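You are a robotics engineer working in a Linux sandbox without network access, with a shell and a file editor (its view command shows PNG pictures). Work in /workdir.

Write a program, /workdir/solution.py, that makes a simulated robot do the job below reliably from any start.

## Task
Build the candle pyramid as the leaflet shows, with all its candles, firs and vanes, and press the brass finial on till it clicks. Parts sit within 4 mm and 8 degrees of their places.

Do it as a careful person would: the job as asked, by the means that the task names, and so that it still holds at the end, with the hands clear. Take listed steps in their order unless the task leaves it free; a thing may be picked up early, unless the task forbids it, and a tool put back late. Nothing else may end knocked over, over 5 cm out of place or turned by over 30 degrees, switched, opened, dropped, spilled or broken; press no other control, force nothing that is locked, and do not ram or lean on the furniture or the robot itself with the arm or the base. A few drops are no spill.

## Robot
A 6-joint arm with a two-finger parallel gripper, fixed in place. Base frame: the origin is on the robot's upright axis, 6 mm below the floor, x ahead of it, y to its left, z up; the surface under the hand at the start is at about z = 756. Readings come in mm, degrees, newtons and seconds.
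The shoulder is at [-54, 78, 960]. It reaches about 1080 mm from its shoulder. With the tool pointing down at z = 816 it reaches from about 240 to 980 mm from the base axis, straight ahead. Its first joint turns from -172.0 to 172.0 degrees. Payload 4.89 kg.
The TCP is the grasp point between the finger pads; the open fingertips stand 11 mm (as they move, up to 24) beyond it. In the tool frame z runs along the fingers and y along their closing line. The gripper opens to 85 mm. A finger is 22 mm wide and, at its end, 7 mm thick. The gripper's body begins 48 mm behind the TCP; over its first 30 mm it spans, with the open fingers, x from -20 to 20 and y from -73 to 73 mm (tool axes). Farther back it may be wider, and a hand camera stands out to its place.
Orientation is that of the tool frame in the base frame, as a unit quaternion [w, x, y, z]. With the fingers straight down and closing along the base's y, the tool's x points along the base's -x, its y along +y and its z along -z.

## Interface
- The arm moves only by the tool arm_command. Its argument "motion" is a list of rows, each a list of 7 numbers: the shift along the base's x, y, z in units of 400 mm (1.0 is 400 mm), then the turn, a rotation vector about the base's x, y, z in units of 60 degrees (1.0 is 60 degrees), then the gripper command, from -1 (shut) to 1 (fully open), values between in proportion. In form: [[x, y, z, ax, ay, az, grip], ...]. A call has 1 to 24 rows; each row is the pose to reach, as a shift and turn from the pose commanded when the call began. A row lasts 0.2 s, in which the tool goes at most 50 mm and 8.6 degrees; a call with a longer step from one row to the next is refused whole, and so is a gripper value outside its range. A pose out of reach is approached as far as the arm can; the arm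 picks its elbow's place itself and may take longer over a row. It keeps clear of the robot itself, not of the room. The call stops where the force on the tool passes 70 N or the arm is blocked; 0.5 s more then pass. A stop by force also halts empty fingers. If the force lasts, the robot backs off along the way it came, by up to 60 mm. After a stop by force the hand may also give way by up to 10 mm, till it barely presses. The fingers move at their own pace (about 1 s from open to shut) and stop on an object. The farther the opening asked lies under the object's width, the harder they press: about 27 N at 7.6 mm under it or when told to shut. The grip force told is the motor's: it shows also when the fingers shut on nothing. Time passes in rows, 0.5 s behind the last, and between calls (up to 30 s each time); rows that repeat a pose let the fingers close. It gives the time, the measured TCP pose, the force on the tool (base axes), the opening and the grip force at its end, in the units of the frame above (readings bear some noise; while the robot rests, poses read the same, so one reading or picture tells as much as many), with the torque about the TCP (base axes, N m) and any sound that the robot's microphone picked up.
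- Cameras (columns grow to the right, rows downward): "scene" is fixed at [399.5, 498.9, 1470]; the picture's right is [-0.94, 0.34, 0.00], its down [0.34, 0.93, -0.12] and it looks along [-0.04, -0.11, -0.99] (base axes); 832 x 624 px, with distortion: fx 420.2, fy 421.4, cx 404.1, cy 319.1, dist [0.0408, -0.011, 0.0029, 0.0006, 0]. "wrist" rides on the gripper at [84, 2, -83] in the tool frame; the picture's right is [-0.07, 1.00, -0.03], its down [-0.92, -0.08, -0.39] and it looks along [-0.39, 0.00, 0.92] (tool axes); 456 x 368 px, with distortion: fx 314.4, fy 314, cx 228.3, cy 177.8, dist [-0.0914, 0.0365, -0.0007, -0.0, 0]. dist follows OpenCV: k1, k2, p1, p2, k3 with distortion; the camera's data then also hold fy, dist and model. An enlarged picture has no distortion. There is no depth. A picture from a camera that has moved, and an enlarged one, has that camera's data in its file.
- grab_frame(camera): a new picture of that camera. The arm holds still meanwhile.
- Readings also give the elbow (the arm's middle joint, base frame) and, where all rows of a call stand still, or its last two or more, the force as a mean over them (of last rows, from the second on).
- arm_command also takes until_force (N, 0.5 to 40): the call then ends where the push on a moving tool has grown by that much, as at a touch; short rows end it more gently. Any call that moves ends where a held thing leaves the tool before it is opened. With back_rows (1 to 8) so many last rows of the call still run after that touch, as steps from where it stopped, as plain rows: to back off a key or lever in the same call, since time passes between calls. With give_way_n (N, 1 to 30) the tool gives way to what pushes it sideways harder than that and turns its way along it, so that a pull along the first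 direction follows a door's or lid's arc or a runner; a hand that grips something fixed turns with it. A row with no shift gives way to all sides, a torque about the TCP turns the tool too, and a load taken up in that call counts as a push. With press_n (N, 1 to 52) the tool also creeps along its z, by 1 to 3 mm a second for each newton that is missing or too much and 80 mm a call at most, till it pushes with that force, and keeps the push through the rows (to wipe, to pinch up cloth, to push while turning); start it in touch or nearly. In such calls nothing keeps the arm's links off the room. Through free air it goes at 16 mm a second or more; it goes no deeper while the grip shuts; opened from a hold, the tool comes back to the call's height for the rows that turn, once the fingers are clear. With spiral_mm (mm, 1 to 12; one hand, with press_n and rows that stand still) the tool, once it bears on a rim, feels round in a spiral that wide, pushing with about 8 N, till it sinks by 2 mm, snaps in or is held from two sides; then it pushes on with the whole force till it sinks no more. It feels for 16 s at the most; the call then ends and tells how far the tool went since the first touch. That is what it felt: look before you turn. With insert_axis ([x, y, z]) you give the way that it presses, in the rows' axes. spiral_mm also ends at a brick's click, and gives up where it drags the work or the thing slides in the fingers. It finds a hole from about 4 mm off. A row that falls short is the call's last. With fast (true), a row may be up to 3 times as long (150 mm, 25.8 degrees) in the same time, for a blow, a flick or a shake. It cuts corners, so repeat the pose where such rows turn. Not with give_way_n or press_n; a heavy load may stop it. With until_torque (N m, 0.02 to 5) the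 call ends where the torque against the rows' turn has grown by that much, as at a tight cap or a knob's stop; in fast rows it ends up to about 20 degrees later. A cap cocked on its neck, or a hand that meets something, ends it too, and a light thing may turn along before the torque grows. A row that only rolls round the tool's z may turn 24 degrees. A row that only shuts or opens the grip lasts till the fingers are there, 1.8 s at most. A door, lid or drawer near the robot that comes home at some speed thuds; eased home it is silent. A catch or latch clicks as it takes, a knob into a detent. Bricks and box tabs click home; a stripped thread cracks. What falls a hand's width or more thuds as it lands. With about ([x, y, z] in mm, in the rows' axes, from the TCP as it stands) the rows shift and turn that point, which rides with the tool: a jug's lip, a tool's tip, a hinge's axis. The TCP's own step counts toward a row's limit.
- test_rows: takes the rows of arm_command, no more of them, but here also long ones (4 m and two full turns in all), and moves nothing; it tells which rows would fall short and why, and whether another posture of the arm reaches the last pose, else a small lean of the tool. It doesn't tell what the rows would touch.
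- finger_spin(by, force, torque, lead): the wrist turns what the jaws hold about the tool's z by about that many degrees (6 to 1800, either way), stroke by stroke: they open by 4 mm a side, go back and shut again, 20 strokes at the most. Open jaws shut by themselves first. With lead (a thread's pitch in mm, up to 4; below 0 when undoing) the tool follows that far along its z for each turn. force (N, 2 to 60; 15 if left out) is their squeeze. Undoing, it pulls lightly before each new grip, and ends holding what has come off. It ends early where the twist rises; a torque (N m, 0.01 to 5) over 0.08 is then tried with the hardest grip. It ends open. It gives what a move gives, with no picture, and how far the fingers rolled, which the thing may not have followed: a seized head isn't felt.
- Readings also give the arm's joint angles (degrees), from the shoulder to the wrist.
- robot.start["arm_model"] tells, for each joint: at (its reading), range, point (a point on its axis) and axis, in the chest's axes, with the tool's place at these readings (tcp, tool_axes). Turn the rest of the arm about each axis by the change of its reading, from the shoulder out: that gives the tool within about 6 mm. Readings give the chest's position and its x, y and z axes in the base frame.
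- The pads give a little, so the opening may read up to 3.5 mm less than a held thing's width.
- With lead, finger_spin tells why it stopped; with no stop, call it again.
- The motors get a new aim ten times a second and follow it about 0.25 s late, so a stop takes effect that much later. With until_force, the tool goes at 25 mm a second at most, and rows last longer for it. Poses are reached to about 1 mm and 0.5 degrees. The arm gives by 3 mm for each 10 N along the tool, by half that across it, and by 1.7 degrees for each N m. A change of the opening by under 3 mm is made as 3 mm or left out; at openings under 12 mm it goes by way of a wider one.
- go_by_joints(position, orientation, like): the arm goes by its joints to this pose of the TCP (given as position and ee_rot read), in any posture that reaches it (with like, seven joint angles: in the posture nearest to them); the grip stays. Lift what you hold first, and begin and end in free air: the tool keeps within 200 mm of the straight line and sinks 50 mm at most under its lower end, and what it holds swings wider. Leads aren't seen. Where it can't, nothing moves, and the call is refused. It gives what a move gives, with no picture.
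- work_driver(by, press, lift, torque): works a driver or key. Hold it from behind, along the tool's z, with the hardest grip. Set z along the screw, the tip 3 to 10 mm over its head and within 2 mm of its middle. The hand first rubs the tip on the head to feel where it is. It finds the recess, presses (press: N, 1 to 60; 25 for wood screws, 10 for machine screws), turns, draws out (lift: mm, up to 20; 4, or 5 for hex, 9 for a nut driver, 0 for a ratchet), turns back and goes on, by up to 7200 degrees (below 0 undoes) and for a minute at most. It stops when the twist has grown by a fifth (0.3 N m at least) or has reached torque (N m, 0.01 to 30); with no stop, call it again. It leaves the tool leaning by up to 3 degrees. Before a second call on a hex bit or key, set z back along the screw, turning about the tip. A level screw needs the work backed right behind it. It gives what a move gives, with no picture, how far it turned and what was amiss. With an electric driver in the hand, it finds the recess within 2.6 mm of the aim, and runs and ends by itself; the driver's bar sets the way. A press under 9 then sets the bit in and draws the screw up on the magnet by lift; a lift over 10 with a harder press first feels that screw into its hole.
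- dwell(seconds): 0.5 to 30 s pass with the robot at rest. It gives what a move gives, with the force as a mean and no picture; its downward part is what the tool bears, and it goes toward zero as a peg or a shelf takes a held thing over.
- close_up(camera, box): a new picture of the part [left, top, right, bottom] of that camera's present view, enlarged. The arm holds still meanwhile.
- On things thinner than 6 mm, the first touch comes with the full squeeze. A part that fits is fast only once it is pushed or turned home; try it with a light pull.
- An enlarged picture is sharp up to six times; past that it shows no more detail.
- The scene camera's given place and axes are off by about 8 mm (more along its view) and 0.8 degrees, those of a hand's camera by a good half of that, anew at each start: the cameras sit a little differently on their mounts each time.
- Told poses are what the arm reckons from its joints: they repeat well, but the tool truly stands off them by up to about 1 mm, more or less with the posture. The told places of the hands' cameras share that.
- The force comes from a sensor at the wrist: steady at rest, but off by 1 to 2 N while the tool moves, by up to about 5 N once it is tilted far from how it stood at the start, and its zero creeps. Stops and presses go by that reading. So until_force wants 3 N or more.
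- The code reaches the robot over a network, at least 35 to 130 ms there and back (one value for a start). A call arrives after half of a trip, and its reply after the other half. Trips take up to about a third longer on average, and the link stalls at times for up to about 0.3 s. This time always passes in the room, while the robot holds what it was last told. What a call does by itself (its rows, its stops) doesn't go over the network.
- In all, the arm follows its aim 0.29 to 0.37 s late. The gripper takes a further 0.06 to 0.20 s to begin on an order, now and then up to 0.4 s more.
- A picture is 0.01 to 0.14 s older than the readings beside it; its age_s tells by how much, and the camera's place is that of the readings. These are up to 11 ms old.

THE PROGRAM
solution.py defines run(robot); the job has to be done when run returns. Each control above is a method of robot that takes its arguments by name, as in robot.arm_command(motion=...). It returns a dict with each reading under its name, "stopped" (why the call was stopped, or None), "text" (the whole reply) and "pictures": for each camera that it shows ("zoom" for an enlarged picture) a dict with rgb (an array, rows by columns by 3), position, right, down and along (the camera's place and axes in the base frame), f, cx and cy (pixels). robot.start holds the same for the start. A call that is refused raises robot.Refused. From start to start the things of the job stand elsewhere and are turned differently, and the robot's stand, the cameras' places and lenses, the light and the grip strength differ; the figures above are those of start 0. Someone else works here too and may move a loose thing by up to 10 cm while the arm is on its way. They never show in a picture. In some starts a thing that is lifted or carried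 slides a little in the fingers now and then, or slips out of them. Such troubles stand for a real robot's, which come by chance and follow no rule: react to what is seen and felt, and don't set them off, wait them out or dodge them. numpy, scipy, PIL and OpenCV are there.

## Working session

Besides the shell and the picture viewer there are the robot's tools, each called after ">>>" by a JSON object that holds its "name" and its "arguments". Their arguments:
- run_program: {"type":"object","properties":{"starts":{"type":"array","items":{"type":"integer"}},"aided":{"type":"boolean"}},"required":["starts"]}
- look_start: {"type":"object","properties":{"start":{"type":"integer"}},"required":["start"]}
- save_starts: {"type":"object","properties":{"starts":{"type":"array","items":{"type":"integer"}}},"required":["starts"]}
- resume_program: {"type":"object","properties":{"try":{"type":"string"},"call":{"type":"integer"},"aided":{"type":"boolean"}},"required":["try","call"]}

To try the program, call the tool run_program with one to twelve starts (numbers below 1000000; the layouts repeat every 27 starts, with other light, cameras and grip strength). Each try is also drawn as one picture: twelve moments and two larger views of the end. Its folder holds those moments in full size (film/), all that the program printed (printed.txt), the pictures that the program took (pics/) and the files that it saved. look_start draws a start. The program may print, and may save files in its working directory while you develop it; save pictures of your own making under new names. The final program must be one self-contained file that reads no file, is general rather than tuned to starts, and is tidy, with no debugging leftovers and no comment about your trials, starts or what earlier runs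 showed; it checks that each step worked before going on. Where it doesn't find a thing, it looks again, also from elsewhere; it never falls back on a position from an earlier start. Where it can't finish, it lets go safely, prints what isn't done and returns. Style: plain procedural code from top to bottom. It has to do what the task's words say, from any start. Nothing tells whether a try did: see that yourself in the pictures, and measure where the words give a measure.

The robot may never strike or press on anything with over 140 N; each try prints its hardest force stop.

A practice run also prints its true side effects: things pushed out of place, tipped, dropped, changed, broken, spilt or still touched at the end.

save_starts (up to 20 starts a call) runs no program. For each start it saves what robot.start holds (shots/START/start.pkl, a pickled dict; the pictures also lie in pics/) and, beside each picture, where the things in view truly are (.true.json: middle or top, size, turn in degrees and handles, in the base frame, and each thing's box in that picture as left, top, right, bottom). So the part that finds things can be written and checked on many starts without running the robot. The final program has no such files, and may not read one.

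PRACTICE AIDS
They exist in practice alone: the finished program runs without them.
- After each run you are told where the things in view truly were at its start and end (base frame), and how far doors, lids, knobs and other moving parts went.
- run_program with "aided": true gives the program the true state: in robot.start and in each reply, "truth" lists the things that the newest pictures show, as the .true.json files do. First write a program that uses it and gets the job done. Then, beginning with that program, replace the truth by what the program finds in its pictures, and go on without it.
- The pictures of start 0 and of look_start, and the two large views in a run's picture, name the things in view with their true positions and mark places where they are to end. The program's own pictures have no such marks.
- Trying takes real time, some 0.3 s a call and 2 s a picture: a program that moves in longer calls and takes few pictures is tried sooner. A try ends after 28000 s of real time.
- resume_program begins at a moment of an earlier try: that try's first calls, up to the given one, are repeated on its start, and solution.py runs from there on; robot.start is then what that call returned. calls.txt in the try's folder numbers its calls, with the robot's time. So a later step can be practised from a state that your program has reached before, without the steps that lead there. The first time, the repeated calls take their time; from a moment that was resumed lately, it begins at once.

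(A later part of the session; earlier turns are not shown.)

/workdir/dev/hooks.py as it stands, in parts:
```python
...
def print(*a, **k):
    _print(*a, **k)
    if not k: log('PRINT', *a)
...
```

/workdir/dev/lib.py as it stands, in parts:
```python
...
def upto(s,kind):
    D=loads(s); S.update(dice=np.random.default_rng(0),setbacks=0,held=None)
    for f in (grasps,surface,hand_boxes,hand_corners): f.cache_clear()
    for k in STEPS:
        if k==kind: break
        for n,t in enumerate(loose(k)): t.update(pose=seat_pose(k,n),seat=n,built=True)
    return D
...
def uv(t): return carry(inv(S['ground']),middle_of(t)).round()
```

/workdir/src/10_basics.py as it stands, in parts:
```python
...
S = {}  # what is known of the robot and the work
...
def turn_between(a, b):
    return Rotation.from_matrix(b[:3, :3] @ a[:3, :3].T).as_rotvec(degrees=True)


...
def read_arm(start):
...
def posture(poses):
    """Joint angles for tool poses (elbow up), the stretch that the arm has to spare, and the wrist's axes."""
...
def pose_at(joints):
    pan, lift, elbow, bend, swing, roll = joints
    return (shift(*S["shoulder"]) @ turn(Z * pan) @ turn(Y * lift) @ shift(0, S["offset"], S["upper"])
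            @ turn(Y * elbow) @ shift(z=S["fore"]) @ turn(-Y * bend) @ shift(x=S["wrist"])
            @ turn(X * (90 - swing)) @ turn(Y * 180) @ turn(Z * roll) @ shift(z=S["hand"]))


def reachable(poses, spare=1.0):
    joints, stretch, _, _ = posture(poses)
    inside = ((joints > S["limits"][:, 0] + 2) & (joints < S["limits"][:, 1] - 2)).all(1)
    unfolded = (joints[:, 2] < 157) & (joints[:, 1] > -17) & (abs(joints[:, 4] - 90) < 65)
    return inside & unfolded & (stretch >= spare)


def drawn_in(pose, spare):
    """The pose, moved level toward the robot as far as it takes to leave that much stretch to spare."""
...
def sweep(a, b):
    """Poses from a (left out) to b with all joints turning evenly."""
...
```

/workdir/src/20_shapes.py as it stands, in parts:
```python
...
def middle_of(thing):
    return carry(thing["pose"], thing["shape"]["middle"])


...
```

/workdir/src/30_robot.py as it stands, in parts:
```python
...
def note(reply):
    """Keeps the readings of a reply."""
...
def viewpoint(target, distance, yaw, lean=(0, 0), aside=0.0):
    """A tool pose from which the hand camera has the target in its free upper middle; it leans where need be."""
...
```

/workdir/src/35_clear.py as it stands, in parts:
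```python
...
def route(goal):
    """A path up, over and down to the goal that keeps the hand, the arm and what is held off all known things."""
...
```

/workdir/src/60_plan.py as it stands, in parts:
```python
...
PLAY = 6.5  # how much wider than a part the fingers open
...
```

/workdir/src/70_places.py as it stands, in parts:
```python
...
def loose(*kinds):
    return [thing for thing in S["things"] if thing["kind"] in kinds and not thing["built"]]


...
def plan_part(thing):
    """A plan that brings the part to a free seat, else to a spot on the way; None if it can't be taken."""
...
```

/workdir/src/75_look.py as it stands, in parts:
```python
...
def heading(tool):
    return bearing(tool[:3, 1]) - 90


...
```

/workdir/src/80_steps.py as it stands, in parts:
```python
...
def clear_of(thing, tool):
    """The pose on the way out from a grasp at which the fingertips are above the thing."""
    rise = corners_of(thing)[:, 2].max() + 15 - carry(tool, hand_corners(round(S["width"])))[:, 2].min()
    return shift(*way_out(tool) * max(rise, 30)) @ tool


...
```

>>> {"name": "run_program", "arguments": {"starts": [73198,620591,905273,504332,132585,294547,938803,219270,122762,629144,266928,538715]}}

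```text
start 73198: the program ran to its end; ended at 1329 s after 972 calls; force stops 0; side effects: none; picture: runs/027_start73198/film.png
truly, at the start (base frame, mm): red pyramid candle middle [676.0, 437.0, 785.0], turned -7.0 degrees; red pyramid candle middle [656.0, 481.0, 785.0], turned 177.0 degrees; red pyramid candle middle [686.0, 525.0, 785.0], turned -30.0 degrees; red pyramid candle middle [692.0, 569.0, 785.0], turned 92.0 degrees; white turntable middle [360.0, 501.0, 767.0], turned -12.0 degrees; green peg fir middle [818.0, 395.0, 769.0], turned 38.0 degrees; green peg fir middle [539.0, 447.0, 776.0], turned 162.0 degrees; green peg fir middle [506.0, 391.0, 769.0], turned 16.0 degrees; pyramid shaft middle [746.0, 428.0, 818.0], turned 31.0 degrees; turned pillar middle [753.0, 484.0, 812.0], turned -7.0 degrees; turned pillar middle [779.0, 518.0, 811.0], turned 165.0 degrees; pyramid crossbar middle [784.0, 627.0, 756.0], turned 41.0 degrees; vane hub middle [460.0, 497.0, 758.0], turned -73.0 degrees; pyramid vane middle [221.0, 487.0, 764.0], turned 173.0 degrees; pyramid vane middle [227.0, 534.0, 764.0], turned 173.0 degrees; pyramid vane middle [232.0, 581.0, 764.0], turned 173.0 degrees
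truly, at the end (base frame, mm): red pyramid candle middle [566.0, 561.0, 802.0], turned 42.0 degrees; red pyramid candle middle [390.0, 583.0, 802.0], turned -161.0 degrees; red pyramid candle middle [401.0, 673.0, 802.0], turned -64.0 degrees; red pyramid candle middle [577.0, 651.0, 802.0], turned 102.0 degrees; white turntable middle [484.0, 617.0, 786.0], turned -7.0 degrees; green peg fir middle [465.0, 591.0, 797.0], turned 58.0 degrees; green peg fir middle [471.0, 647.0, 797.0], turned -131.0 degrees; green peg fir middle [516.0, 613.0, 797.0], turned -28.0 degrees; pyramid shaft middle [484.0, 618.0, 853.0], turned 39.0 degrees; turned pillar middle [420.0, 625.0, 815.0], turned 22.0 degrees; turned pillar middle [547.0, 609.0, 815.0], turned 170.0 degrees; pyramid crossbar middle [484.0, 617.0, 868.0], turned -7.0 degrees; vane hub middle [484.0, 618.0, 901.0], turned -65.0 degrees; pyramid vane middle [521.0, 670.0, 908.0], turned 55.0 degrees; pyramid vane middle [447.0, 567.0, 909.0], turned -125.0 degrees; pyramid vane middle [420.0, 624.0, 908.0], turned 175.0 degrees
Setback: the vane sits too badly in the fingers to be placed.
The pyramid is built.

start 620591: the program ran to its end; ended at 1412 s after 980 calls; force stops 0; side effects: none; picture: runs/027_start620591/film.png
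truly, at the start (base frame, mm): red pyramid candle middle [568.0, 488.0, 790.0], turned 171.0 degrees; red pyramid candle middle [567.0, 532.0, 790.0], turned 126.0 degrees; red pyramid candle middle [565.0, 576.0, 790.0], turned 99.0 degrees; red pyramid candle middle [564.0, 620.0, 790.0], turned -11.0 degrees; white turntable middle [228.0, 452.0, 771.0], turned 168.0 degrees; green peg fir middle [589.0, 457.0, 781.0], turned 105.0 degrees; green peg fir middle [516.0, 414.0, 774.0], turned 3.0 degrees; green peg fir middle [436.0, 488.0, 781.0], turned 62.0 degrees; pyramid shaft middle [620.0, 481.0, 823.0], turned -94.0 degrees; turned pillar middle [637.0, 547.0, 816.0], turned 2.0 degrees; turned pillar middle [635.0, 603.0, 816.0], turned -65.0 degrees; pyramid crossbar middle [663.0, 747.0, 761.0], turned -77.0 degrees; vane hub middle [338.0, 440.0, 763.0], turned -163.0 degrees; pyramid vane middle [114.0, 467.0, 769.0], turned -178.0 degrees; pyramid vane middle [113.0, 514.0, 769.0], turned -178.0 degrees; pyramid vane middle [111.0, 561.0, 769.0], turned -178.0 degrees
truly, at the end (base frame, mm): red pyramid candle middle [442.0, 593.0, 807.0], turned -89.0 degrees; red pyramid candle middle [262.0, 677.0, 807.0], turned 118.0 degrees; red pyramid candle middle [439.0, 683.0, 807.0], turned 106.0 degrees; red pyramid candle middle [266.0, 587.0, 807.0], turned -78.0 degrees; white turntable middle [352.0, 635.0, 791.0], turned 123.0 degrees; green peg fir middle [335.0, 663.0, 802.0], turned -46.0 degrees; green peg fir middle [337.0, 606.0, 802.0], turned 20.0 degrees; green peg fir middle [385.0, 636.0, 802.0], turned 43.0 degrees; pyramid shaft middle [352.0, 635.0, 857.0], turned -83.0 degrees; turned pillar middle [288.0, 633.0, 819.0],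 turned 30.0 degrees; turned pillar middle [416.0, 638.0, 819.0], turned -53.0 degrees; pyramid crossbar middle [352.0, 635.0, 872.0], turned -178.0 degrees; vane hub middle [352.0, 634.0, 906.0], turned -179.0 degrees; pyramid vane middle [382.0, 690.0, 913.0], turned 61.0 degrees; pyramid vane middle [289.0, 633.0, 912.0], turned -179.0 degrees; pyramid vane middle [415.0, 636.0, 913.0], turned 1.0 degrees
Setback: a finial is not where it was.
The pyramid is built.

start 905273: the program ran to its end; ended at 1245 s after 946 calls; force stops 0; side effects: none; picture: runs/027_start905273/film.png
truly, at the start (base frame, mm): red pyramid candle middle [553.0, 526.0, 784.0], turned -41.0 degrees; red pyramid candle middle [539.0, 592.0, 784.0], turned -168.0 degrees; red pyramid candle middle [509.0, 643.0, 784.0], turned -6.0 degrees; red pyramid candle middle [549.0, 674.0, 784.0], turned -2.0 degrees; white turntable middle [213.0, 486.0, 765.0], turned -38.0 degrees; green peg fir middle [458.0, 641.0, 783.0], turned -148.0 degrees; green peg fir middle [676.0, 503.0, 767.0], turned -20.0 degrees; green peg fir middle [675.0, 650.0, 767.0], turned -40.0 degrees; pyramid shaft middle [588.0, 558.0, 817.0], turned 73.0 degrees; turned pillar middle [609.0, 615.0, 811.0], turned 114.0 degrees; turned pillar middle [600.0, 673.0, 811.0], turned 59.0 degrees; pyramid crossbar middle [559.0, 779.0, 754.0], turned -179.0 degrees; vane hub middle [311.0, 537.0, 756.0], turned 74.0 degrees; pyramid vane middle [32.0, 402.0, 746.0], turned 178.0 degrees; pyramid vane middle [76.0, 521.0, 762.0], turned -171.0 degrees; pyramid vane middle [69.0, 569.0, 762.0], turned -171.0 degrees
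truly, at the end (base frame, mm): red pyramid candle middle [403.0, 641.0, 801.0], turned 9.0 degrees; red pyramid candle middle [210.0, 705.0, 801.0], turned -123.0 degrees; red pyramid candle middle [224.0, 614.0, 801.0], turned 16.0 degrees; red pyramid candle middle [390.0, 732.0, 801.0], turned 22.0 degrees; white turntable middle [307.0, 673.0, 785.0], turned 14.0 degrees; green peg fir middle [298.0, 641.0, 796.0], turned -44.0 degrees; green peg fir middle [283.0, 697.0, 796.0], turned -83.0 degrees; turned pillar middle [372.0, 683.0, 814.0], turned 115.0 degrees; turned pillar middle [242.0, 664.0, 814.0], turned 78.0 degrees; pyramid crossbar middle [307.0, 673.0, 868.0], turned -171.0 degrees; vane hub middle [307.0, 674.0, 903.0], turned 71.0 degrees; pyramid vane middle [328.0, 735.0, 910.0], turned 71.0 degrees; pyramid vane middle [264.0, 723.0, 910.0], turned 131.0 degrees; pyramid vane middle [243.0, 662.0, 910.0], turned -169.0 degrees; pyramid vane middle [285.0, 612.0, 910.0], turned -109.0 degrees; pyramid vane middle [371.0, 686.0, 910.0], turned 11.0 degrees
The pyramid is built.

start 504332: the program ran to its end; ended at 1274 s after 968 calls; force stops 0; side effects: none; picture: runs/027_start504332/film.png
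truly, at the start (base frame, mm): red pyramid candle middle [675.0, 336.0, 795.0], turned 12.0 degrees; red pyramid candle middle [687.0, 403.0, 795.0], turned -103.0 degrees; red pyramid candle middle [675.0, 458.0, 795.0], turned 24.0 degrees; red pyramid candle middle [705.0, 489.0, 795.0], turned 19.0 degrees; white turntable middle [358.0, 419.0, 776.0], turned -155.0 degrees; green peg fir middle [462.0, 436.0, 786.0], turned -157.0 degrees; green peg fir middle [721.0, 285.0, 778.0], turned 15.0 degrees; green peg fir middle [450.0, 376.0, 786.0], turned 175.0 degrees; pyramid shaft middle [766.0, 334.0, 827.0], turned 41.0 degrees; turned pillar middle [758.0, 400.0, 821.0], turned 92.0 degrees; turned pillar middle [770.0, 455.0, 821.0], turned -156.0 degrees; pyramid crossbar middle [859.0, 505.0, 758.0], turned 81.0 degrees; vane hub middle [514.0, 336.0, 765.0], turned 164.0 degrees; pyramid vane middle [232.0, 450.0, 773.0], turned 168.0 degrees; pyramid vane middle [242.0, 495.0, 773.0], turned 168.0 degrees; pyramid vane middle [252.0, 541.0, 773.0], turned 168.0 degrees
truly, at the end (base frame, mm): red pyramid candle middle [599.0, 580.0, 812.0], turned 21.0 degrees; red pyramid candle middle [580.0, 492.0, 812.0], turned -86.0 degrees; red pyramid candle middle [408.0, 529.0, 812.0], turned 44.0 degrees; red pyramid candle middle [426.0, 617.0, 812.0], turned 46.0 degrees; white turntable middle [503.0, 555.0, 796.0], turned -132.0 degrees; green peg fir middle [481.0, 531.0, 806.0], turned -159.0 degrees; turned pillar middle [441.0, 568.0, 824.0], turned 110.0 degrees; turned pillar middle [566.0, 541.0, 824.0], turned -144.0 degrees; pyramid crossbar middle [503.0, 554.0, 876.0], turned -12.0 degrees; vane hub middle [503.0, 555.0, 910.0],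 turned -132.0 degrees; pyramid vane middle [484.0, 615.0, 917.0], turned 107.0 degrees; pyramid vane middle [565.0, 541.0, 917.0], turned -12.0 degrees; pyramid vane middle [522.0, 494.0, 917.0], turned -72.0 degrees; pyramid vane middle [460.0, 508.0, 917.0], turned -132.0 degrees; pyramid vane middle [546.0, 601.0, 917.0], turned 47.0 degrees; pyramid vane middle [441.0, 568.0, 917.0], turned 167.0 degrees
The pyramid is built.

start 132585: the program ran to its end; ended at 1243 s after 965 calls; force stops 0; side effects: none; picture: runs/027_start132585/film.png
truly, at the start (base frame, mm): red pyramid candle middle [725.0, 417.0, 790.0], turned 25.0 degrees; red pyramid candle middle [727.0, 491.0, 790.0], turned -40.0 degrees; red pyramid candle middle [751.0, 522.0, 790.0], turned -13.0 degrees; red pyramid candle middle [736.0, 581.0, 790.0], turned -107.0 degrees; white turntable middle [386.0, 483.0, 771.0], turned -166.0 degrees; green peg fir middle [343.0, 576.0, 781.0], turned 60.0 degrees; green peg fir middle [355.0, 412.0, 773.0], turned 94.0 degrees; green peg fir middle [881.0, 494.0, 773.0], turned 77.0 degrees; pyramid shaft middle [816.0, 427.0, 823.0], turned -148.0 degrees; turned pillar middle [800.0, 497.0, 816.0], turned 155.0 degrees; turned pillar middle [806.0, 554.0, 816.0], turned -6.0 degrees; pyramid crossbar middle [817.0, 683.0, 760.0], turned 81.0 degrees; vane hub middle [578.0, 403.0, 760.0], turned 165.0 degrees; pyramid vane middle [261.0, 487.0, 768.0], turned 174.0 degrees; pyramid vane middle [265.0, 534.0, 768.0], turned 174.0 degrees; pyramid vane middle [270.0, 582.0, 768.0], turned 174.0 degrees
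truly, at the end (base frame, mm): red pyramid candle middle [439.0, 679.0, 807.0], turned 55.0 degrees; red pyramid candle middle [609.0, 570.0, 807.0], turned -22.0 degrees; red pyramid candle middle [618.0, 662.0, 807.0], turned 14.0 degrees; red pyramid candle middle [430.0, 588.0, 807.0], turned -100.0 degrees; white turntable middle [524.0, 624.0, 791.0], turned -126.0 degrees; green peg fir middle [557.0, 621.0, 802.0], turned 63.0 degrees; green peg fir middle [504.0, 598.0, 802.0], turned 91.0 degrees; turned pillar middle [459.0, 631.0, 819.0], turned 179.0 degrees; turned pillar middle [588.0, 618.0, 819.0], turned -2.0 degrees; pyramid crossbar middle [524.0, 625.0, 873.0], turned -6.0 degrees; vane hub middle [525.0, 625.0, 908.0], turned 175.0 degrees; pyramid vane middle [589.0, 619.0, 914.0], turned -5.0 degrees; pyramid vane middle [551.0, 566.0, 914.0], turned -65.0 degrees; pyramid vane middle [487.0, 572.0, 915.0], turned -125.0 degrees; pyramid vane middle [562.0, 677.0, 915.0], turned 55.0 degrees; pyramid vane middle [498.0, 683.0, 915.0], turned 115.0 degrees
The pyramid is built.

start 294547: the program ran to its end; ended at 1221 s after 941 calls; force stops 0; side effects: none; picture: runs/027_start294547/film.png
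truly, at the start (base frame, mm): red pyramid candle middle [754.0, 363.0, 792.0], turned -178.0 degrees; red pyramid candle middle [759.0, 429.0, 792.0], turned -141.0 degrees; red pyramid candle middle [766.0, 473.0, 792.0], turned -9.0 degrees; red pyramid candle middle [773.0, 517.0, 792.0], turned 74.0 degrees; white turntable middle [440.0, 466.0, 773.0], turned -16.0 degrees; green peg fir middle [908.0, 419.0, 775.0], turned 85.0 degrees; green peg fir middle [897.0, 351.0, 775.0], turned 47.0 degrees; green peg fir middle [650.0, 333.0, 775.0], turned 64.0 degrees; pyramid shaft middle [794.0, 368.0, 825.0], turned -153.0 degrees; turned pillar middle [831.0, 430.0, 818.0], turned -9.0 degrees; turned pillar middle [840.0, 486.0, 818.0], turned -9.0 degrees; pyramid crossbar middle [805.0, 603.0, 762.0], turned -24.0 degrees; vane hub middle [561.0, 409.0, 764.0], turned -17.0 degrees; pyramid vane middle [297.0, 450.0, 770.0], turned 171.0 degrees; pyramid vane middle [304.0, 497.0, 770.0], turned 171.0 degrees; pyramid vane middle [312.0, 544.0, 770.0], turned 171.0 degrees
truly, at the end (base frame, mm): red pyramid candle middle [484.0, 631.0, 809.0], turned 76.0 degrees; red pyramid candle middle [470.0, 541.0, 809.0], turned -108.0 degrees; red pyramid candle middle [646.0, 514.0, 809.0], turned -3.0 degrees; red pyramid candle middle [660.0, 604.0, 809.0], turned 76.0 degrees; white turntable middle [565.0, 572.0, 793.0], turned -7.0 degrees; green peg fir middle [545.0, 546.0, 804.0], turned 68.0 degrees; green peg fir middle [552.0, 602.0, 804.0], turned 149.0 degrees; turned pillar middle [501.0, 582.0, 821.0], turned 8.0 degrees; turned pillar middle [628.0, 562.0, 821.0], turned -13.0 degrees; pyramid crossbar middle [565.0, 572.0, 874.0], turned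 -9.0 degrees; vane hub middle [566.0, 572.0, 908.0], turned -9.0 degrees; pyramid vane middle [629.0, 562.0, 915.0], turned -9.0 degrees; pyramid vane middle [543.0, 632.0, 915.0], turned 111.0 degrees; pyramid vane middle [503.0, 582.0, 916.0], turned 171.0 degrees; pyramid vane middle [525.0, 522.0, 916.0], turned -129.0 degrees; pyramid vane middle [589.0, 512.0, 916.0], turned -69.0 degrees
The pyramid is built.

start 938803: the program ran to its end; ended at 1409 s after 1048 calls; force stops 0; side effects: none; picture: runs/027_start938803/film.png
truly, at the start (base frame, mm): red pyramid candle middle [779.0, 183.0, 800.0], turned -62.0 degrees; red pyramid candle middle [790.0, 226.0, 800.0], turned -178.0 degrees; red pyramid candle middle [779.0, 281.0, 800.0], turned 101.0 degrees; red pyramid candle middle [812.0, 310.0, 800.0], turned 42.0 degrees; white turntable middle [484.0, 267.0, 782.0], turned -97.0 degrees; green peg fir middle [772.0, 114.0, 784.0], turned -65.0 degrees; green peg fir middle [634.0, 272.0, 792.0], turned -48.0 degrees; green peg fir middle [929.0, 187.0, 784.0], turned -160.0 degrees; pyramid shaft middle [839.0, 233.0, 832.0], turned -96.0 degrees; turned pillar middle [819.0, 172.0, 826.0], turned -103.0 degrees; turned pillar middle [874.0, 273.0, 826.0], turned 125.0 degrees; pyramid crossbar middle [857.0, 390.0, 772.0], turned -6.0 degrees; vane hub middle [583.0, 197.0, 774.0], turned -55.0 degrees; pyramid vane middle [343.0, 292.0, 779.0], turned 165.0 degrees; pyramid vane middle [355.0, 337.0, 779.0], turned 165.0 degrees; pyramid vane middle [367.0, 382.0, 779.0], turned 165.0 degrees
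truly, at the end (base frame, mm): red pyramid candle middle [543.0, 449.0, 817.0], turned -24.0 degrees; red pyramid candle middle [689.0, 319.0, 817.0], turned 130.0 degrees; red pyramid candle middle [712.0, 405.0, 817.0], turned 109.0 degrees; red pyramid candle middle [520.0, 363.0, 817.0], turned 66.0 degrees; white turntable middle [616.0, 384.0, 801.0], turned -134.0 degrees; green peg fir middle [647.0, 376.0, 812.0], turned -65.0 degrees; green peg fir middle [593.0, 361.0, 812.0], turned -31.0 degrees; green peg fir middle [607.0, 415.0, 812.0], turned 158.0 degrees; pyramid shaft middle [616.0, 384.0, 867.0], turned -70.0 degrees; turned pillar middle [555.0, 400.0, 829.0], turned -72.0 degrees; turned pillar middle [677.0, 369.0, 829.0], turned 135.0 degrees; pyramid crossbar middle [616.0, 385.0, 881.0], turned -14.0 degrees; vane hub middle [616.0, 385.0, 914.0], turned -16.0 degrees; pyramid vane middle [661.0, 428.0, 921.0], turned 44.0 degrees; pyramid vane middle [572.0, 341.0, 922.0], turned -136.0 degrees; pyramid vane middle [556.0, 402.0, 921.0], turned 164.0 degrees
Setback: a fir slipped out of the fingers.
Setback: a vane slipped out of the fingers.
The pyramid is built.

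start 219270: the program ran to its end; ended at 1375 s after 982 calls; force stops 0; side effects: none; picture: runs/027_start219270/film.png
truly, at the start (base frame, mm): red pyramid candle middle [624.0, 475.0, 799.0], turned 81.0 degrees; red pyramid candle middle [627.0, 520.0, 799.0], turned -97.0 degrees; red pyramid candle middle [630.0, 565.0, 799.0], turned 24.0 degrees; red pyramid candle middle [633.0, 611.0, 799.0], turned 18.0 degrees; white turntable middle [286.0, 508.0, 780.0], turned -113.0 degrees; green peg fir middle [604.0, 504.0, 783.0], turned -122.0 degrees; green peg fir middle [527.0, 533.0, 790.0], turned 108.0 degrees; green peg fir middle [591.0, 445.0, 790.0], turned 94.0 degrees; pyramid shaft middle [700.0, 528.0, 832.0], turned -88.0 degrees; turned pillar middle [696.0, 470.0, 826.0], turned 77.0 degrees; turned pillar middle [703.0, 586.0, 826.0], turned -86.0 degrees; pyramid crossbar middle [626.0, 710.0, 769.0], turned 10.0 degrees; vane hub middle [435.0, 472.0, 771.0], turned 17.0 degrees; pyramid vane middle [158.0, 501.0, 777.0], turned 176.0 degrees; pyramid vane middle [162.0, 549.0, 777.0], turned 176.0 degrees; pyramid vane middle [165.0, 597.0, 777.0], turned 176.0 degrees
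truly, at the end (base frame, mm): red pyramid candle middle [506.0, 596.0, 816.0], turned 67.0 degrees; red pyramid candle middle [325.0, 608.0, 816.0], turned -114.0 degrees; red pyramid candle middle [331.0, 700.0, 816.0], turned 33.0 degrees; red pyramid candle middle [512.0, 688.0, 816.0], turned 24.0 degrees; white turntable middle [419.0, 648.0, 800.0], turned -123.0 degrees; green peg fir middle [403.0, 678.0, 811.0], turned -36.0 degrees; green peg fir middle [400.0, 620.0, 811.0], turned 109.0 degrees; green peg fir middle [452.0, 647.0, 811.0], turned 81.0 degrees; pyramid shaft middle [419.0, 648.0, 868.0], turned -69.0 degrees; turned pillar middle [483.0, 644.0, 829.0], turned 88.0 degrees; turned pillar middle [353.0, 653.0, 829.0], turned -60.0 degrees; pyramid crossbar middle [418.0, 649.0, 882.0], turned -4.0 degrees; vane hub middle [419.0, 649.0, 917.0], turned 58.0 degrees; pyramid vane middle [385.0, 594.0, 925.0], turned -122.0 degrees; pyramid vane middle [449.0, 591.0, 924.0], turned -62.0 degrees; pyramid vane middle [389.0, 706.0, 924.0], turned 118.0 degrees
The pyramid is built.

start 122762: the program ran to its end; ended at 1614 s after 1115 calls; force stops 0; side effects: none; picture: runs/027_start122762/film.png
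truly, at the start (base frame, mm): red pyramid candle middle [687.0, 270.0, 793.0], turned 98.0 degrees; red pyramid candle middle [667.0, 312.0, 793.0], turned 1.0 degrees; red pyramid candle middle [704.0, 355.0, 793.0], turned 170.0 degrees; red pyramid candle middle [708.0, 420.0, 793.0], turned -150.0 degrees; white turntable middle [411.0, 333.0, 775.0], turned 37.0 degrees; green peg fir middle [763.0, 195.0, 777.0], turned -9.0 degrees; green peg fir middle [579.0, 234.0, 777.0], turned 32.0 degrees; green peg fir middle [557.0, 343.0, 785.0], turned -162.0 degrees; pyramid shaft middle [748.0, 311.0, 826.0], turned 125.0 degrees; turned pillar middle [731.0, 246.0, 819.0], turned 141.0 degrees; turned pillar middle [777.0, 365.0, 819.0], turned 1.0 degrees; pyramid crossbar middle [816.0, 502.0, 765.0], turned -153.0 degrees; vane hub middle [477.0, 258.0, 765.0], turned -44.0 degrees; pyramid vane middle [149.0, 333.0, 757.0], turned 118.0 degrees; pyramid vane middle [254.0, 398.0, 772.0], turned 169.0 degrees; pyramid vane middle [263.0, 444.0, 772.0], turned 169.0 degrees
truly, at the end (base frame, mm): red pyramid candle middle [418.0, 434.0, 810.0], turned 148.0 degrees; red pyramid candle middle [435.0, 521.0, 810.0], turned 31.0 degrees; red pyramid candle middle [607.0, 487.0, 810.0], turned -169.0 degrees; red pyramid candle middle [589.0, 400.0, 810.0], turned -148.0 degrees; white turntable middle [513.0, 460.0, 794.0], turned -16.0 degrees; green peg fir middle [544.0, 451.0, 805.0], turned -73.0 degrees; green peg fir middle [504.0, 492.0, 805.0], turned 34.0 degrees; green peg fir middle [490.0, 438.0, 805.0], turned -143.0 degrees; turned pillar middle [574.0, 448.0, 822.0], turned 159.0 degrees; turned pillar middle [451.0, 473.0, 822.0],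 turned 15.0 degrees; pyramid crossbar middle [513.0, 460.0, 874.0], turned 169.0 degrees; vane hub middle [513.0, 461.0, 908.0], turned -75.0 degrees; pyramid vane middle [529.0, 400.0, 915.0], turned -75.0 degrees; pyramid vane middle [469.0, 416.0, 915.0], turned -135.0 degrees; pyramid vane middle [557.0, 505.0, 915.0], turned 45.0 degrees; pyramid vane middle [574.0, 445.0, 915.0], turned -15.0 degrees
Setback: a finial is not where it was.
Setback: the fingers did not close on the finial as they should.
Setback: a finial is not where it was.
Setback: the arm did not get to where it should.
Setback: the arm did not get to where it should.
Setback: the arm did not get to where it should.
Setback: the arm did not get to where it should.
Setback: the arm did not get to where it should.
The pyramid is built.

start 629144: the program ran to its end; ended at 1325 s after 994 calls; force stops 0; side effects: none; picture: runs/027_start629144/film.png
truly, at the start (base frame, mm): red pyramid candle middle [553.0, 526.0, 784.0], turned -41.0 degrees; red pyramid candle middle [539.0, 592.0, 784.0], turned -168.0 degrees; red pyramid candle middle [509.0, 644.0, 784.0], turned -6.0 degrees; red pyramid candle middle [549.0, 675.0, 784.0], turned -2.0 degrees; white turntable middle [213.0, 486.0, 765.0], turned -38.0 degrees; green peg fir middle [458.0, 642.0, 783.0], turned -148.0 degrees; green peg fir middle [676.0, 503.0, 767.0], turned -20.0 degrees; green peg fir middle [675.0, 650.0, 767.0], turned -40.0 degrees; pyramid shaft middle [588.0, 558.0, 817.0], turned 73.0 degrees; turned pillar middle [608.0, 616.0, 811.0], turned 114.0 degrees; turned pillar middle [600.0, 673.0, 811.0], turned 59.0 degrees; pyramid crossbar middle [559.0, 779.0, 754.0],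 turned -179.0 degrees; vane hub middle [311.0, 537.0, 756.0], turned 74.0 degrees; pyramid vane middle [32.0, 403.0, 746.0], turned 179.0 degrees; pyramid vane middle [76.0, 521.0, 762.0], turned -171.0 degrees; pyramid vane middle [69.0, 569.0, 762.0], turned -171.0 degrees
truly, at the end (base frame, mm): red pyramid candle middle [403.0, 641.0, 801.0], turned 11.0 degrees; red pyramid candle middle [210.0, 705.0, 801.0], turned -116.0 degrees; red pyramid candle middle [224.0, 613.0, 801.0], turned 20.0 degrees; red pyramid candle middle [389.0, 732.0, 801.0], turned 24.0 degrees; white turntable middle [307.0, 673.0, 785.0], turned 10.0 degrees; green peg fir middle [295.0, 641.0, 796.0], turned -144.0 degrees; green peg fir middle [285.0, 699.0, 796.0], turned -85.0 degrees; turned pillar middle [371.0, 683.0, 814.0], turned 125.0 degrees; turned pillar middle [241.0, 664.0, 814.0], turned 89.0 degrees; pyramid crossbar middle [307.0, 673.0, 868.0], turned -171.0 degrees; vane hub middle [307.0, 674.0, 903.0], turned 68.0 degrees; pyramid vane middle [331.0, 735.0, 910.0], turned 68.0 degrees; pyramid vane middle [347.0, 623.0, 910.0], turned -52.0 degrees; pyramid vane middle [372.0, 684.0, 910.0], turned 8.0 degrees; pyramid vane middle [283.0, 614.0, 910.0], turned -112.0 degrees; pyramid vane middle [243.0, 665.0, 910.0], turned -172.0 degrees
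Setback: a vane slipped out of the fingers.
Setback: a vane slipped out of the fingers.
The pyramid is built.

start 266928: the program ran to its end; ended at 1214 s after 952 calls; force stops 0; side effects: none; picture: runs/027_start266928/film.png
truly, at the start (base frame, mm): red pyramid candle middle [741.0, 467.0, 782.0], turned 104.0 degrees; red pyramid candle middle [716.0, 524.0, 782.0], turned 57.0 degrees; red pyramid candle middle [715.0, 568.0, 782.0], turned -41.0 degrees; red pyramid candle middle [711.0, 636.0, 782.0], turned -96.0 degrees; white turntable middle [421.0, 473.0, 763.0], turned -95.0 degrees; green peg fir middle [626.0, 452.0, 773.0], turned 47.0 degrees; green peg fir middle [882.0, 578.0, 765.0], turned -50.0 degrees; green peg fir middle [866.0, 518.0, 765.0], turned 57.0 degrees; pyramid shaft middle [787.0, 483.0, 814.0], turned 9.0 degrees; turned pillar middle [785.0, 539.0, 807.0], turned 2.0 degrees; turned pillar middle [783.0, 594.0, 807.0], turned 2.0 degrees; pyramid crossbar middle [811.0, 706.0, 753.0], turned 69.0 degrees; vane hub middle [512.0, 429.0, 754.0], turned -179.0 degrees; pyramid vane middle [240.0, 392.0, 746.0], turned 155.0 degrees; pyramid vane middle [269.0, 507.0, 761.0], turned -178.0 degrees; pyramid vane middle [267.0, 553.0, 761.0], turned -178.0 degrees
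truly, at the end (base frame, mm): red pyramid candle middle [589.0, 673.0, 798.0], turned 95.0 degrees; red pyramid candle middle [593.0, 585.0, 798.0], turned 53.0 degrees; red pyramid candle middle [416.0, 666.0, 798.0], turned -34.0 degrees; red pyramid candle middle [419.0, 578.0, 798.0], turned -89.0 degrees; white turntable middle [504.0, 626.0, 783.0], turned -118.0 degrees; green peg fir middle [536.0, 627.0, 793.0], turned 34.0 degrees; green peg fir middle [487.0, 653.0, 793.0], turned -140.0 degrees; green peg fir middle [490.0, 597.0, 793.0], turned 37.0 degrees; pyramid shaft middle [505.0, 627.0, 848.0], turned 22.0 degrees; turned pillar middle [441.0, 624.0, 810.0], turned 3.0 degrees; turned pillar middle [567.0, 628.0, 810.0], turned 20.0 degrees; pyramid crossbar middle [505.0, 626.0, 862.0], turned 2.0 degrees; vane hub middle [505.0, 627.0, 896.0], turned -60.0 degrees; pyramid vane middle [240.0, 392.0, 745.0], turned 156.0 degrees; pyramid vane middle [475.0, 682.0, 901.0], turned 120.0 degrees; pyramid vane middle [536.0, 573.0, 904.0], turned -60.0 degrees
Setback: a turntable is not where it was.
Setback: the arm did not get to where it should.
Setback: the arm did not get to where it should.
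Setback: the arm did not get to where it should.
Setback: the arm did not get to where it should.
Setback: the arm did not get to where it should.
Setback: the arm did not get to where it should.
Setback: the arm did not get to where it should.
Not done: vane, finial.

start 538715: the program ran to its end; ended at 1204 s after 927 calls; force stops 0; side effects: none; picture: runs/027_start538715/film.png
truly, at the start (base frame, mm): red pyramid candle middle [682.0, 362.0, 784.0], turned -106.0 degrees; red pyramid candle middle [659.0, 421.0, 784.0], turned 90.0 degrees; red pyramid candle middle [684.0, 454.0, 784.0], turned 46.0 degrees; red pyramid candle middle [685.0, 499.0, 784.0], turned 75.0 degrees; white turntable middle [360.0, 331.0, 765.0], turned 172.0 degrees; green peg fir middle [592.0, 325.0, 775.0], turned 60.0 degrees; green peg fir middle [574.0, 368.0, 775.0], turned 112.0 degrees; green peg fir middle [798.0, 343.0, 775.0], turned -46.0 degrees; pyramid shaft middle [780.0, 459.0, 818.0], turned 44.0 degrees; turned pillar middle [756.0, 361.0, 811.0], turned 111.0 degrees; turned pillar middle [734.0, 420.0, 811.0], turned -71.0 degrees; pyramid crossbar middle [722.0, 574.0, 754.0], turned -40.0 degrees; vane hub middle [496.0, 327.0, 756.0], turned -41.0 degrees; pyramid vane middle [211.0, 365.0, 762.0], turned 179.0 degrees; pyramid vane middle [212.0, 414.0, 762.0], turned 179.0 degrees; pyramid vane middle [212.0, 462.0, 762.0], turned 179.0 degrees
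truly, at the end (base frame, mm): red pyramid candle middle [557.0, 478.0, 802.0], turned -104.0 degrees; red pyramid candle middle [559.0, 572.0, 802.0], turned 117.0 degrees; red pyramid candle middle [375.0, 575.0, 802.0], turned 67.0 degrees; red pyramid candle middle [374.0, 481.0, 802.0], turned 67.0 degrees; white turntable middle [467.0, 526.0, 785.0], turned -121.0 degrees; green peg fir middle [450.0, 556.0, 796.0], turned 151.0 degrees; green peg fir middle [449.0, 498.0, 796.0], turned 170.0 degrees; turned pillar middle [400.0, 528.0, 814.0], turned 142.0 degrees; turned pillar middle [532.0, 525.0, 814.0], turned -56.0 degrees; pyramid crossbar middle [466.0, 527.0, 869.0], turned -1.0 degrees; vane hub middle [467.0, 527.0, 904.0], turned -1.0 degrees; pyramid vane middle [436.0, 584.0, 911.0], turned 119.0 degrees; pyramid vane middle [533.0, 526.0, 911.0], turned -1.0 degrees; pyramid vane middle [499.0, 469.0, 911.0], turned -61.0 degrees; pyramid vane middle [501.0, 583.0, 911.0], turned 59.0 degrees; pyramid vane middle [402.0, 528.0, 911.0], turned 179.0 degrees
The pyramid is built.
```

```bash
cd /workdir && cp solution.py cache/solution_027.py && ls runs/027_start266928 && tail -75 runs/027_start266928/calls.txt | cut -c1-170; cat src/30_robot.py
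```

```text
calls.txt
film
film.png
pics
printed.txt
solution.py
878 1128.3 s arm_command
879 1129.5 s arm_command
880 1130.4 s arm_command
881 1131.2 s arm_command
882 1132.1 s arm_command
883 1133.0 s arm_command
884 1133.9 s arm_command
885 1134.7 s arm_command
886 1135.5 s arm_command
887 1136.4 s arm_command
888 1137.3 s arm_command
889 1138.1 s arm_command
890 1139.0 s arm_command
891 1140.6 s arm_command
892 1142.3 s arm_command
893 1143.8 s arm_command
894 1143.8 s close_up
895 1145.5 s arm_command
896 1145.6 s close_up
897 1150.6 s arm_command
898 1150.6 s close_up
899 1152.2 s arm_command
900 1152.2 s close_up
901 1153.9 s arm_command
902 1154.0 s close_up
903 1156.2 s arm_command
904 1157.3 s arm_command
905 1158.7 s arm_command
906 1161.5 s arm_command
907 1161.5 s close_up
908 1163.1 s arm_command
909 1163.1 s close_up
910 1164.8 s arm_command
911 1164.9 s close_up
912 1167.0 s arm_command
913 1168.1 s arm_command
914 1169.5 s arm_command
915 1172.0 s arm_command
916 1172.0 s close_up
917 1173.6 s arm_command
918 1173.6 s close_up
919 1175.3 s arm_command
920 1175.4 s close_up
921 1177.5 s arm_command
922 1178.6 s arm_command
923 1180.0 s arm_command
924 1182.7 s arm_command
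925 1182.8 s close_up
926 1184.3 s arm_command
927 1184.3 s close_up
928 1186.0 s arm_command
929 1186.1 s close_up
930 1188.2 s arm_command
931 1189.2 s arm_command
932 1190.7 s arm_command
933 1193.2 s arm_command
934 1193.2 s close_up
935 1194.7 s arm_command
936 1194.8 s close_up
937 1196.5 s arm_command
938 1196.6 s close_up
939 1198.8 s arm_command
940 1199.8 s arm_command
941 1201.3 s arm_command
942 1203.8 s arm_command
943 1203.8 s close_up
944 1205.3 s arm_command
945 1205.4 s close_up
946 1207.1 s arm_command
947 1207.2 s close_up
948 1209.2 s arm_command
949 1210.3 s arm_command
950 1211.7 s arm_command
951 1212.8 s arm_command
952 1214.2 s arm_command
# ---------------------------------------------------------------- moving and taking pictures

class Mishap(Exception):
    """A step did not go as planned."""


def note(reply):
    """Keeps the readings of a reply."""
    tool = shift(*reply["position"])
    tool[:3, :3] = Rotation.from_quat(np.roll(reply["ee_rot"], -1)).as_matrix()
    S.update(tool=tool, width=reply["grip_width"], force=np.array(reply.get("mean force", reply["force"])))
    S["clicked"] |= any(sound in reply.get("heard", "") for sound in ("snap", "click"))
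    if S["held"]:
        S["held"]["pose"] = tool @ S["held"]["in hand"]
    return reply


def move(path, rest=1, touching=False, **options):
    """Moves the tool through the poses. The reply's "stopped" says why, if it did not get to the end.

    Rows count from the pose last commanded, the aim. In free air the aim is drawn toward the measured pose.
    """
    path = list(path) + [path[-1]] * rest
    for part in np.array_split(np.array(path), -(-len(path) // 24)):
        rows = [[*(pose[:3, 3] - S["aim"][:3, 3]) / 400, *turn_between(S["aim"], pose) / 60, S["grip"] / 42.5 - 1]
                for pose in part]
        try:
            reply = note(S["robot"].arm_command(motion=np.round(rows, 7).tolist(), **options))
        except S["robot"].Refused as refusal:
            raise Mishap(f"a move was refused ({refusal})") from refusal
        if "out of reach" in reply["text"]:
            reply["stopped"] = reply["stopped"] or "out of reach"
        log_reply(reply, options, part[-1], touching)  #DEV
        S["aim"] = between(part[-1], S["tool"], 1 if reply["stopped"] else 0 if touching else 0.3)
        if S["held"] and S["width"] < S["grip"] + 1.5:
            raise Mishap(f"a {forget(S['held'])} slipped out of the fingers")
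        if reply["stopped"]:
            break
    return reply


def set_grip(opening, rest=1):
    S["grip"] = float(np.clip(opening, 0, 85))
    move([S["aim"]], rest, touching=True)


def creep(goal, step, force):
    """Moves straight to the pose in short rows. Tells whether it touched something on the way."""
    return bool(move(line(S["aim"], goal, step), 1, until_force=force)["stopped"])


def camera_pose(picture):
    pose = shift(*picture["position"])
    pose[:3, :3] = Rotation.from_matrix(np.c_[picture["right"], picture["down"], picture["along"]]).as_matrix()
    return pose


def snap(points=None, margin=0.0, camera="wrist"):
    """A picture without distortion, enlarged to show the points and a margin (mm) round them."""
    lens = S["lenses"][camera]
    size = np.array(lens["rgb"].shape[1::-1], float)
    low, high, depth = 0 * size, size, 330
    if points is not None:
        local = carry(inv(S["tool"] @ S["mount"]), points)
        depth = np.maximum(local[:, 2:], 30)
        flat = np.clip(local[:, :2] / depth, -1.2, 1.2)
        spots = flat * (1 + lens["dist"][0] * norm(flat)[:, None] ** 2) * lens["f"] + [lens["cx"], lens["cy"]]
        pad = margin * lens["f"] / depth
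        low, high = np.clip((spots - pad).min(0), 0, size), np.clip((spots + pad).max(0), 0, size)
        half = size * max(((high - low) / size).max(), 1 / 6) / 2
        middle = np.clip((low + high) / 2, half, size - half)
        low, high = middle - half, middle + half
    picture = S["robot"].close_up(camera=camera, box=[int(round(k)) for k in (*low, *high)])["pictures"]["zoom"]
    view = {"rgb": picture["rgb"], "f": picture["f"], "centre": np.array([picture["cx"], picture["cy"]]),
            "eye": camera_pose(picture), "distance": np.mean(depth)}
    if camera == "wrist":
        tool = view["eye"] @ inv(S["told mount"])
        view.update(tool=tool, eye=tool @ S["mount"], width=S["width"])
    return view


def project(view, points):
    local = carry(inv(view["eye"]), points)
    return local[..., :2] / np.maximum(local[..., 2:], 1) * view["f"] + view["centre"], local[..., 2]


def in_picture(view, spots, border=3):
    return ((spots > border) & (spots < np.array(view["rgb"].shape[1::-1]) - 1 - border)).all(-1)


def sample(image, spots):
    """The image's values at an array of pixel places with two leading axes."""
    return cv2.remap(image, spots.astype(np.float32), None, cv2.INTER_LINEAR, borderMode=cv2.BORDER_REPLICATE)


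def pointing_down(yaw):
    return turn(Z * yaw) @ turn(Y * 180)


def viewpoint(target, distance, yaw, lean=(0, 0), aside=0.0):
    """A tool pose from which the hand camera has the target in its free upper middle; it leans where need be."""
    ray = S["mount"][:3, :3] @ unit(np.array([aside, -0.12, 1]))
    upright = pointing_down(yaw) @ turn([*lean, 0])
    sight = upright[:3, :3] @ ray
    eye = target - sight * distance
    for _ in range(30):
        wanted = unit(target - eye)
        tool = turn(unit(np.cross(sight, wanted)) * angle_between(sight, wanted)) @ upright
        tool[:3, 3] = eye - carry(tool, S["mount"][:3, 3])
        (joints,), (stretch,), _, _ = posture(tool)
        short = max(0, 20 - stretch) + 2 * min(0, joints[1] + 13)
        if abs(short) < 2:
            break
        eye = eye + unit((S["shoulder"] - eye) * [1, 1, 0]) * short * 0.6
    return tool
```

View /workdir/runs/027_start266928/film.png

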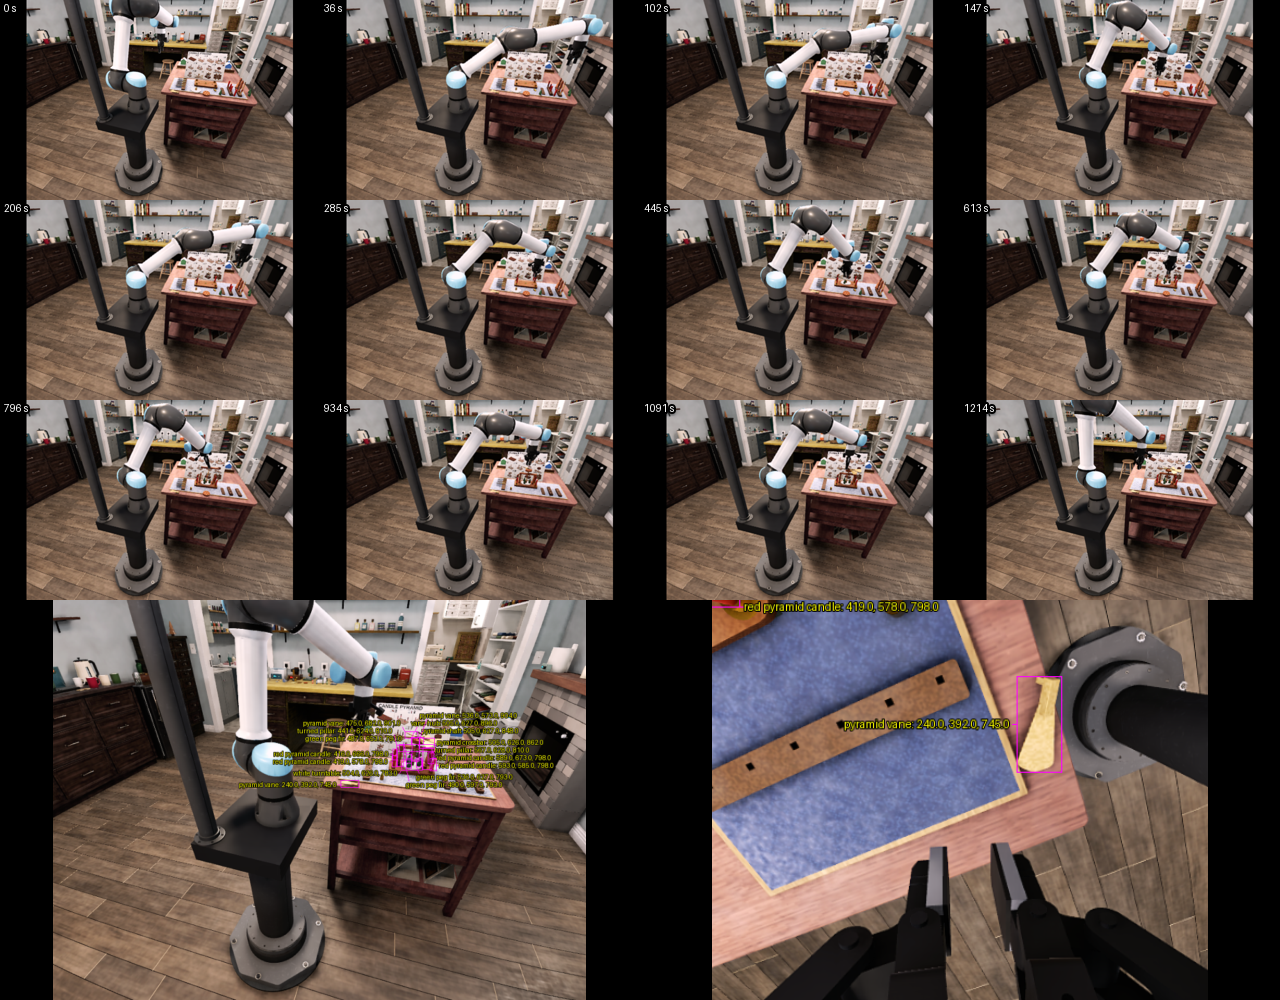

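```bash
cd /workdir && sed -n '/^def read_arm/,$p' src/10_basics.py; cat > /tmp/a.py <<'EOF'
exec(open('/workdir/dev/lib.py').read())
for s in (114,128):
    upto(s,'vane')
    t=min(loose('vane'),key=lambda t:t['pose'][2,2]); print(s,uv(t),middle_of(t))
    for sb in (0,1,3):
        S['setbacks']=sb
        p=plan_part(t)
        if not p: print('none'); continue
        T=t['pose']@p['taken']; S['width']=p['widths'][1]+PLAY
        S['aim']=S['tool']=viewpoint(middle_of(t),225,heading(T),aside=.33)
        g=drawn_in(clear_of(t,T),3)
        print(round(p['cost']),'grasp',posture(T)[0],posture(T)[1],'above',posture(g)[0],posture(g)[1],reachable(g),'from',posture(S['aim'])[0],'route',route(g) is not None)
EOF
python3 /tmp/a.py
```

```text
def read_arm(start):
    model = start["arm_model"]
    point, axis = np.array(model["point"]), np.array(model["axis"])
    S["shoulder"] = point[0] + start["chest position"]
    S["offset"] = (point[5] - point[0]) @ axis[1]
    S["upper"], S["fore"] = norm(np.cross(point[[3, 4]] - point[[1, 3]], axis[1]))
    S["wrist"] = abs((point[6] - point[5]) @ axis[5])
    S["hand"] = (np.array(model["tcp"]) - point[5]) @ axis[6]
    S["limits"] = np.delete(model["range"], 2, axis=0)


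def posture(poses):
    """Joint angles for tool poses (elbow up), the stretch that the arm has to spare, and the wrist's axes."""
    poses = np.asarray(poses).reshape(-1, 4, 4)
    x, z = poses[:, :3, 0], poses[:, :3, 2]
    centre = poses[:, :3, 3] - S["hand"] * z - S["shoulder"]
    pan = np.arctan2(centre[:, 1], centre[:, 0]) - np.arcsin(np.minimum(1, S["offset"] / norm(centre[:, :2])))
    ahead = np.c_[np.cos(pan), np.sin(pan), 0 * pan]
    side = np.cross(Z, ahead)
    link = unit(np.cross(side, z))
    joint = centre + S["wrist"] * link
    out, up = (joint * ahead).sum(1), joint[:, 2]
    span, a, b = np.hypot(out, up), S["upper"], S["fore"]
    elbow = np.arccos(np.clip((span ** 2 - a * a - b * b) / (2 * a * b), -1, 1))
    lift = np.arctan2(out, up) - np.arctan2(b * np.sin(elbow), a + b * np.cos(elbow))
    bend = lift + elbow - np.arctan2(link[:, 2], -(link * ahead).sum(1))
    swing = np.arccos(np.clip((side * z).sum(1), -1, 1))
    roll = np.arctan2((np.cross(link, x) * z).sum(1), (link * x).sum(1))
    return np.degrees(np.c_[pan, lift, elbow, bend, swing, roll]), a + b - span, side, link


def pose_at(joints):
    pan, lift, elbow, bend, swing, roll = joints
    return (shift(*S["shoulder"]) @ turn(Z * pan) @ turn(Y * lift) @ shift(0, S["offset"], S["upper"])
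            @ turn(Y * elbow) @ shift(z=S["fore"]) @ turn(-Y * bend) @ shift(x=S["wrist"])
            @ turn(X * (90 - swing)) @ turn(Y * 180) @ turn(Z * roll) @ shift(z=S["hand"]))


def reachable(poses, spare=1.0):
    joints, stretch, _, _ = posture(poses)
    inside = ((joints > S["limits"][:, 0] + 2) & (joints < S["limits"][:, 1] - 2)).all(1)
    unfolded = (joints[:, 2] < 157) & (joints[:, 1] > -17) & (abs(joints[:, 4] - 90) < 65)
    return inside & unfolded & (stretch >= spare)


def drawn_in(pose, spare):
    """The pose, moved level toward the robot as far as it takes to leave that much stretch to spare."""
    for _ in range(12):
        short = spare - posture(pose)[1][0]
        if short < 0.02:
            break
        pose = shift(*unit((S["shoulder"] - pose[:3, 3])[:2]) * short) @ pose
    return pose


def sweep(a, b):
    """Poses from a (left out) to b with all joints turning evenly."""
    first, last = posture([a, b])[0]
    fine = np.array([pose_at(first + (last - first) * t) for t in np.linspace(0, 1, 13)])
    pace = max(max(norm(q[:3, 3] - p[:3, 3]) / 45, norm(turn_between(p, q)) / 7.8) for p, q in zip(fine, fine[1:]))
    count = max(1, int(np.ceil(12 * pace)))
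    return [pose_at(first + (last - first) * t) for t in np.arange(1, count) / count] + [b]


114 [-274. -186.   -0.] [237.94 388.62 746.8 ]
23 grasp [[  40.91   32.28  154.67  217.57   87.79 -111.89]] [635.04] above [[  39.27   22.55  157.81  210.9    86.95 -113.3 ]] [656.46] [False] from [[  53.08   13.06  119.46  132.52   90.   -103.04]] route True
23 grasp [[  40.9    31.96  154.8   217.37   87.78 -111.9 ]] [635.9] above [[  39.31   22.5   157.82  210.87   86.97 -113.27]] [656.54] [False] from [[  53.08   13.06  119.46  132.52   90.   -103.04]] route True
25 grasp [[  40.91   32.28  154.67  217.57   87.79 -111.89]] [635.04] above [[  39.27   22.55  157.81  210.9    86.95 -113.3 ]] [656.46] [False] from [[  53.08   13.06  119.46  132.52   90.   -103.04]] route True
128 [-329. -157.    0.] [150.43 329.63 758.98]
31 grasp [[ 61.31   9.52 149.46 159.41 108.67 -58.43]] [599.5] above [[ 61.82   1.77 148.52 150.55 108.68 -57.89]] [593.11] [ True] from [[ 47.62  -0.24 132.83 132.59  90.   -73.45]] route True
34 grasp [[ 61.31   9.52 149.46 159.41 108.67 -58.43]] [599.5] above [[ 61.82   1.77 148.52 150.55 108.68 -57.89]] [593.11] [ True] from [[ 47.62  -0.24 132.83 132.59  90.   -73.45]] route True
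38 grasp [[ 53.43   6.99 155.15 169.21  99.21 -67.7 ]] [638.28] above [[ 53.87  -2.36 154.11 158.74  99.26 -67.26]] [631.21] [ True] from [[ 47.62  -0.24 132.83 132.59  90.   -73.45]] route True
```

```bash
cd /workdir && cat > dev/x_fold.py <<'EOF'

def survey():
    print(S['limits'].tolist())
    for j in ([40,22,0,210,87,-113],[54,-2,0,158,99,-67],[45,10,0,185,60,0],[45,10,0,185,120,90]):
        for e in (156,158,160,162,164,167):
            goal=pose_at([j[0],j[1],e,j[3]+e-157,j[4],j[5]]); P=sweep(S['aim'],goal)[::-2][::-1][-24:]
            rows=[[*(p[:3,3]-S['aim'][:3,3])/400,*turn_between(S['aim'],p)/60,1] for p in P]
            r=S['robot'].test_rows(motion=rows); print(j,e,goal[:3,3].round(),r['text'][:130])
    raise SystemExit
def run(robot):
    S.update(robot=robot,held=None,clicked=False); note(robot.start); read_arm(robot.start); S['aim']=S['tool']
    try: survey()
    except SystemExit: pass
EOF
cat dev/build.sh; dev/build.sh dev/x_fold.py
```

```text
#!/bin/bash
# build.sh -> dev build with logging; build.sh final -> stripped build
cd /workdir
if [ "$1" = final ]; then cat src/*.py | grep -v '#DEV$'; else cat src/*.py dev/hooks.py "$@"; fi | python3 -c "import sys; sys.stdout.write(sys.stdin.read().rstrip()+'\n')" > solution.py; python3 -m py_compile solution.py && wc -l solution.py
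2105 solution.py
```

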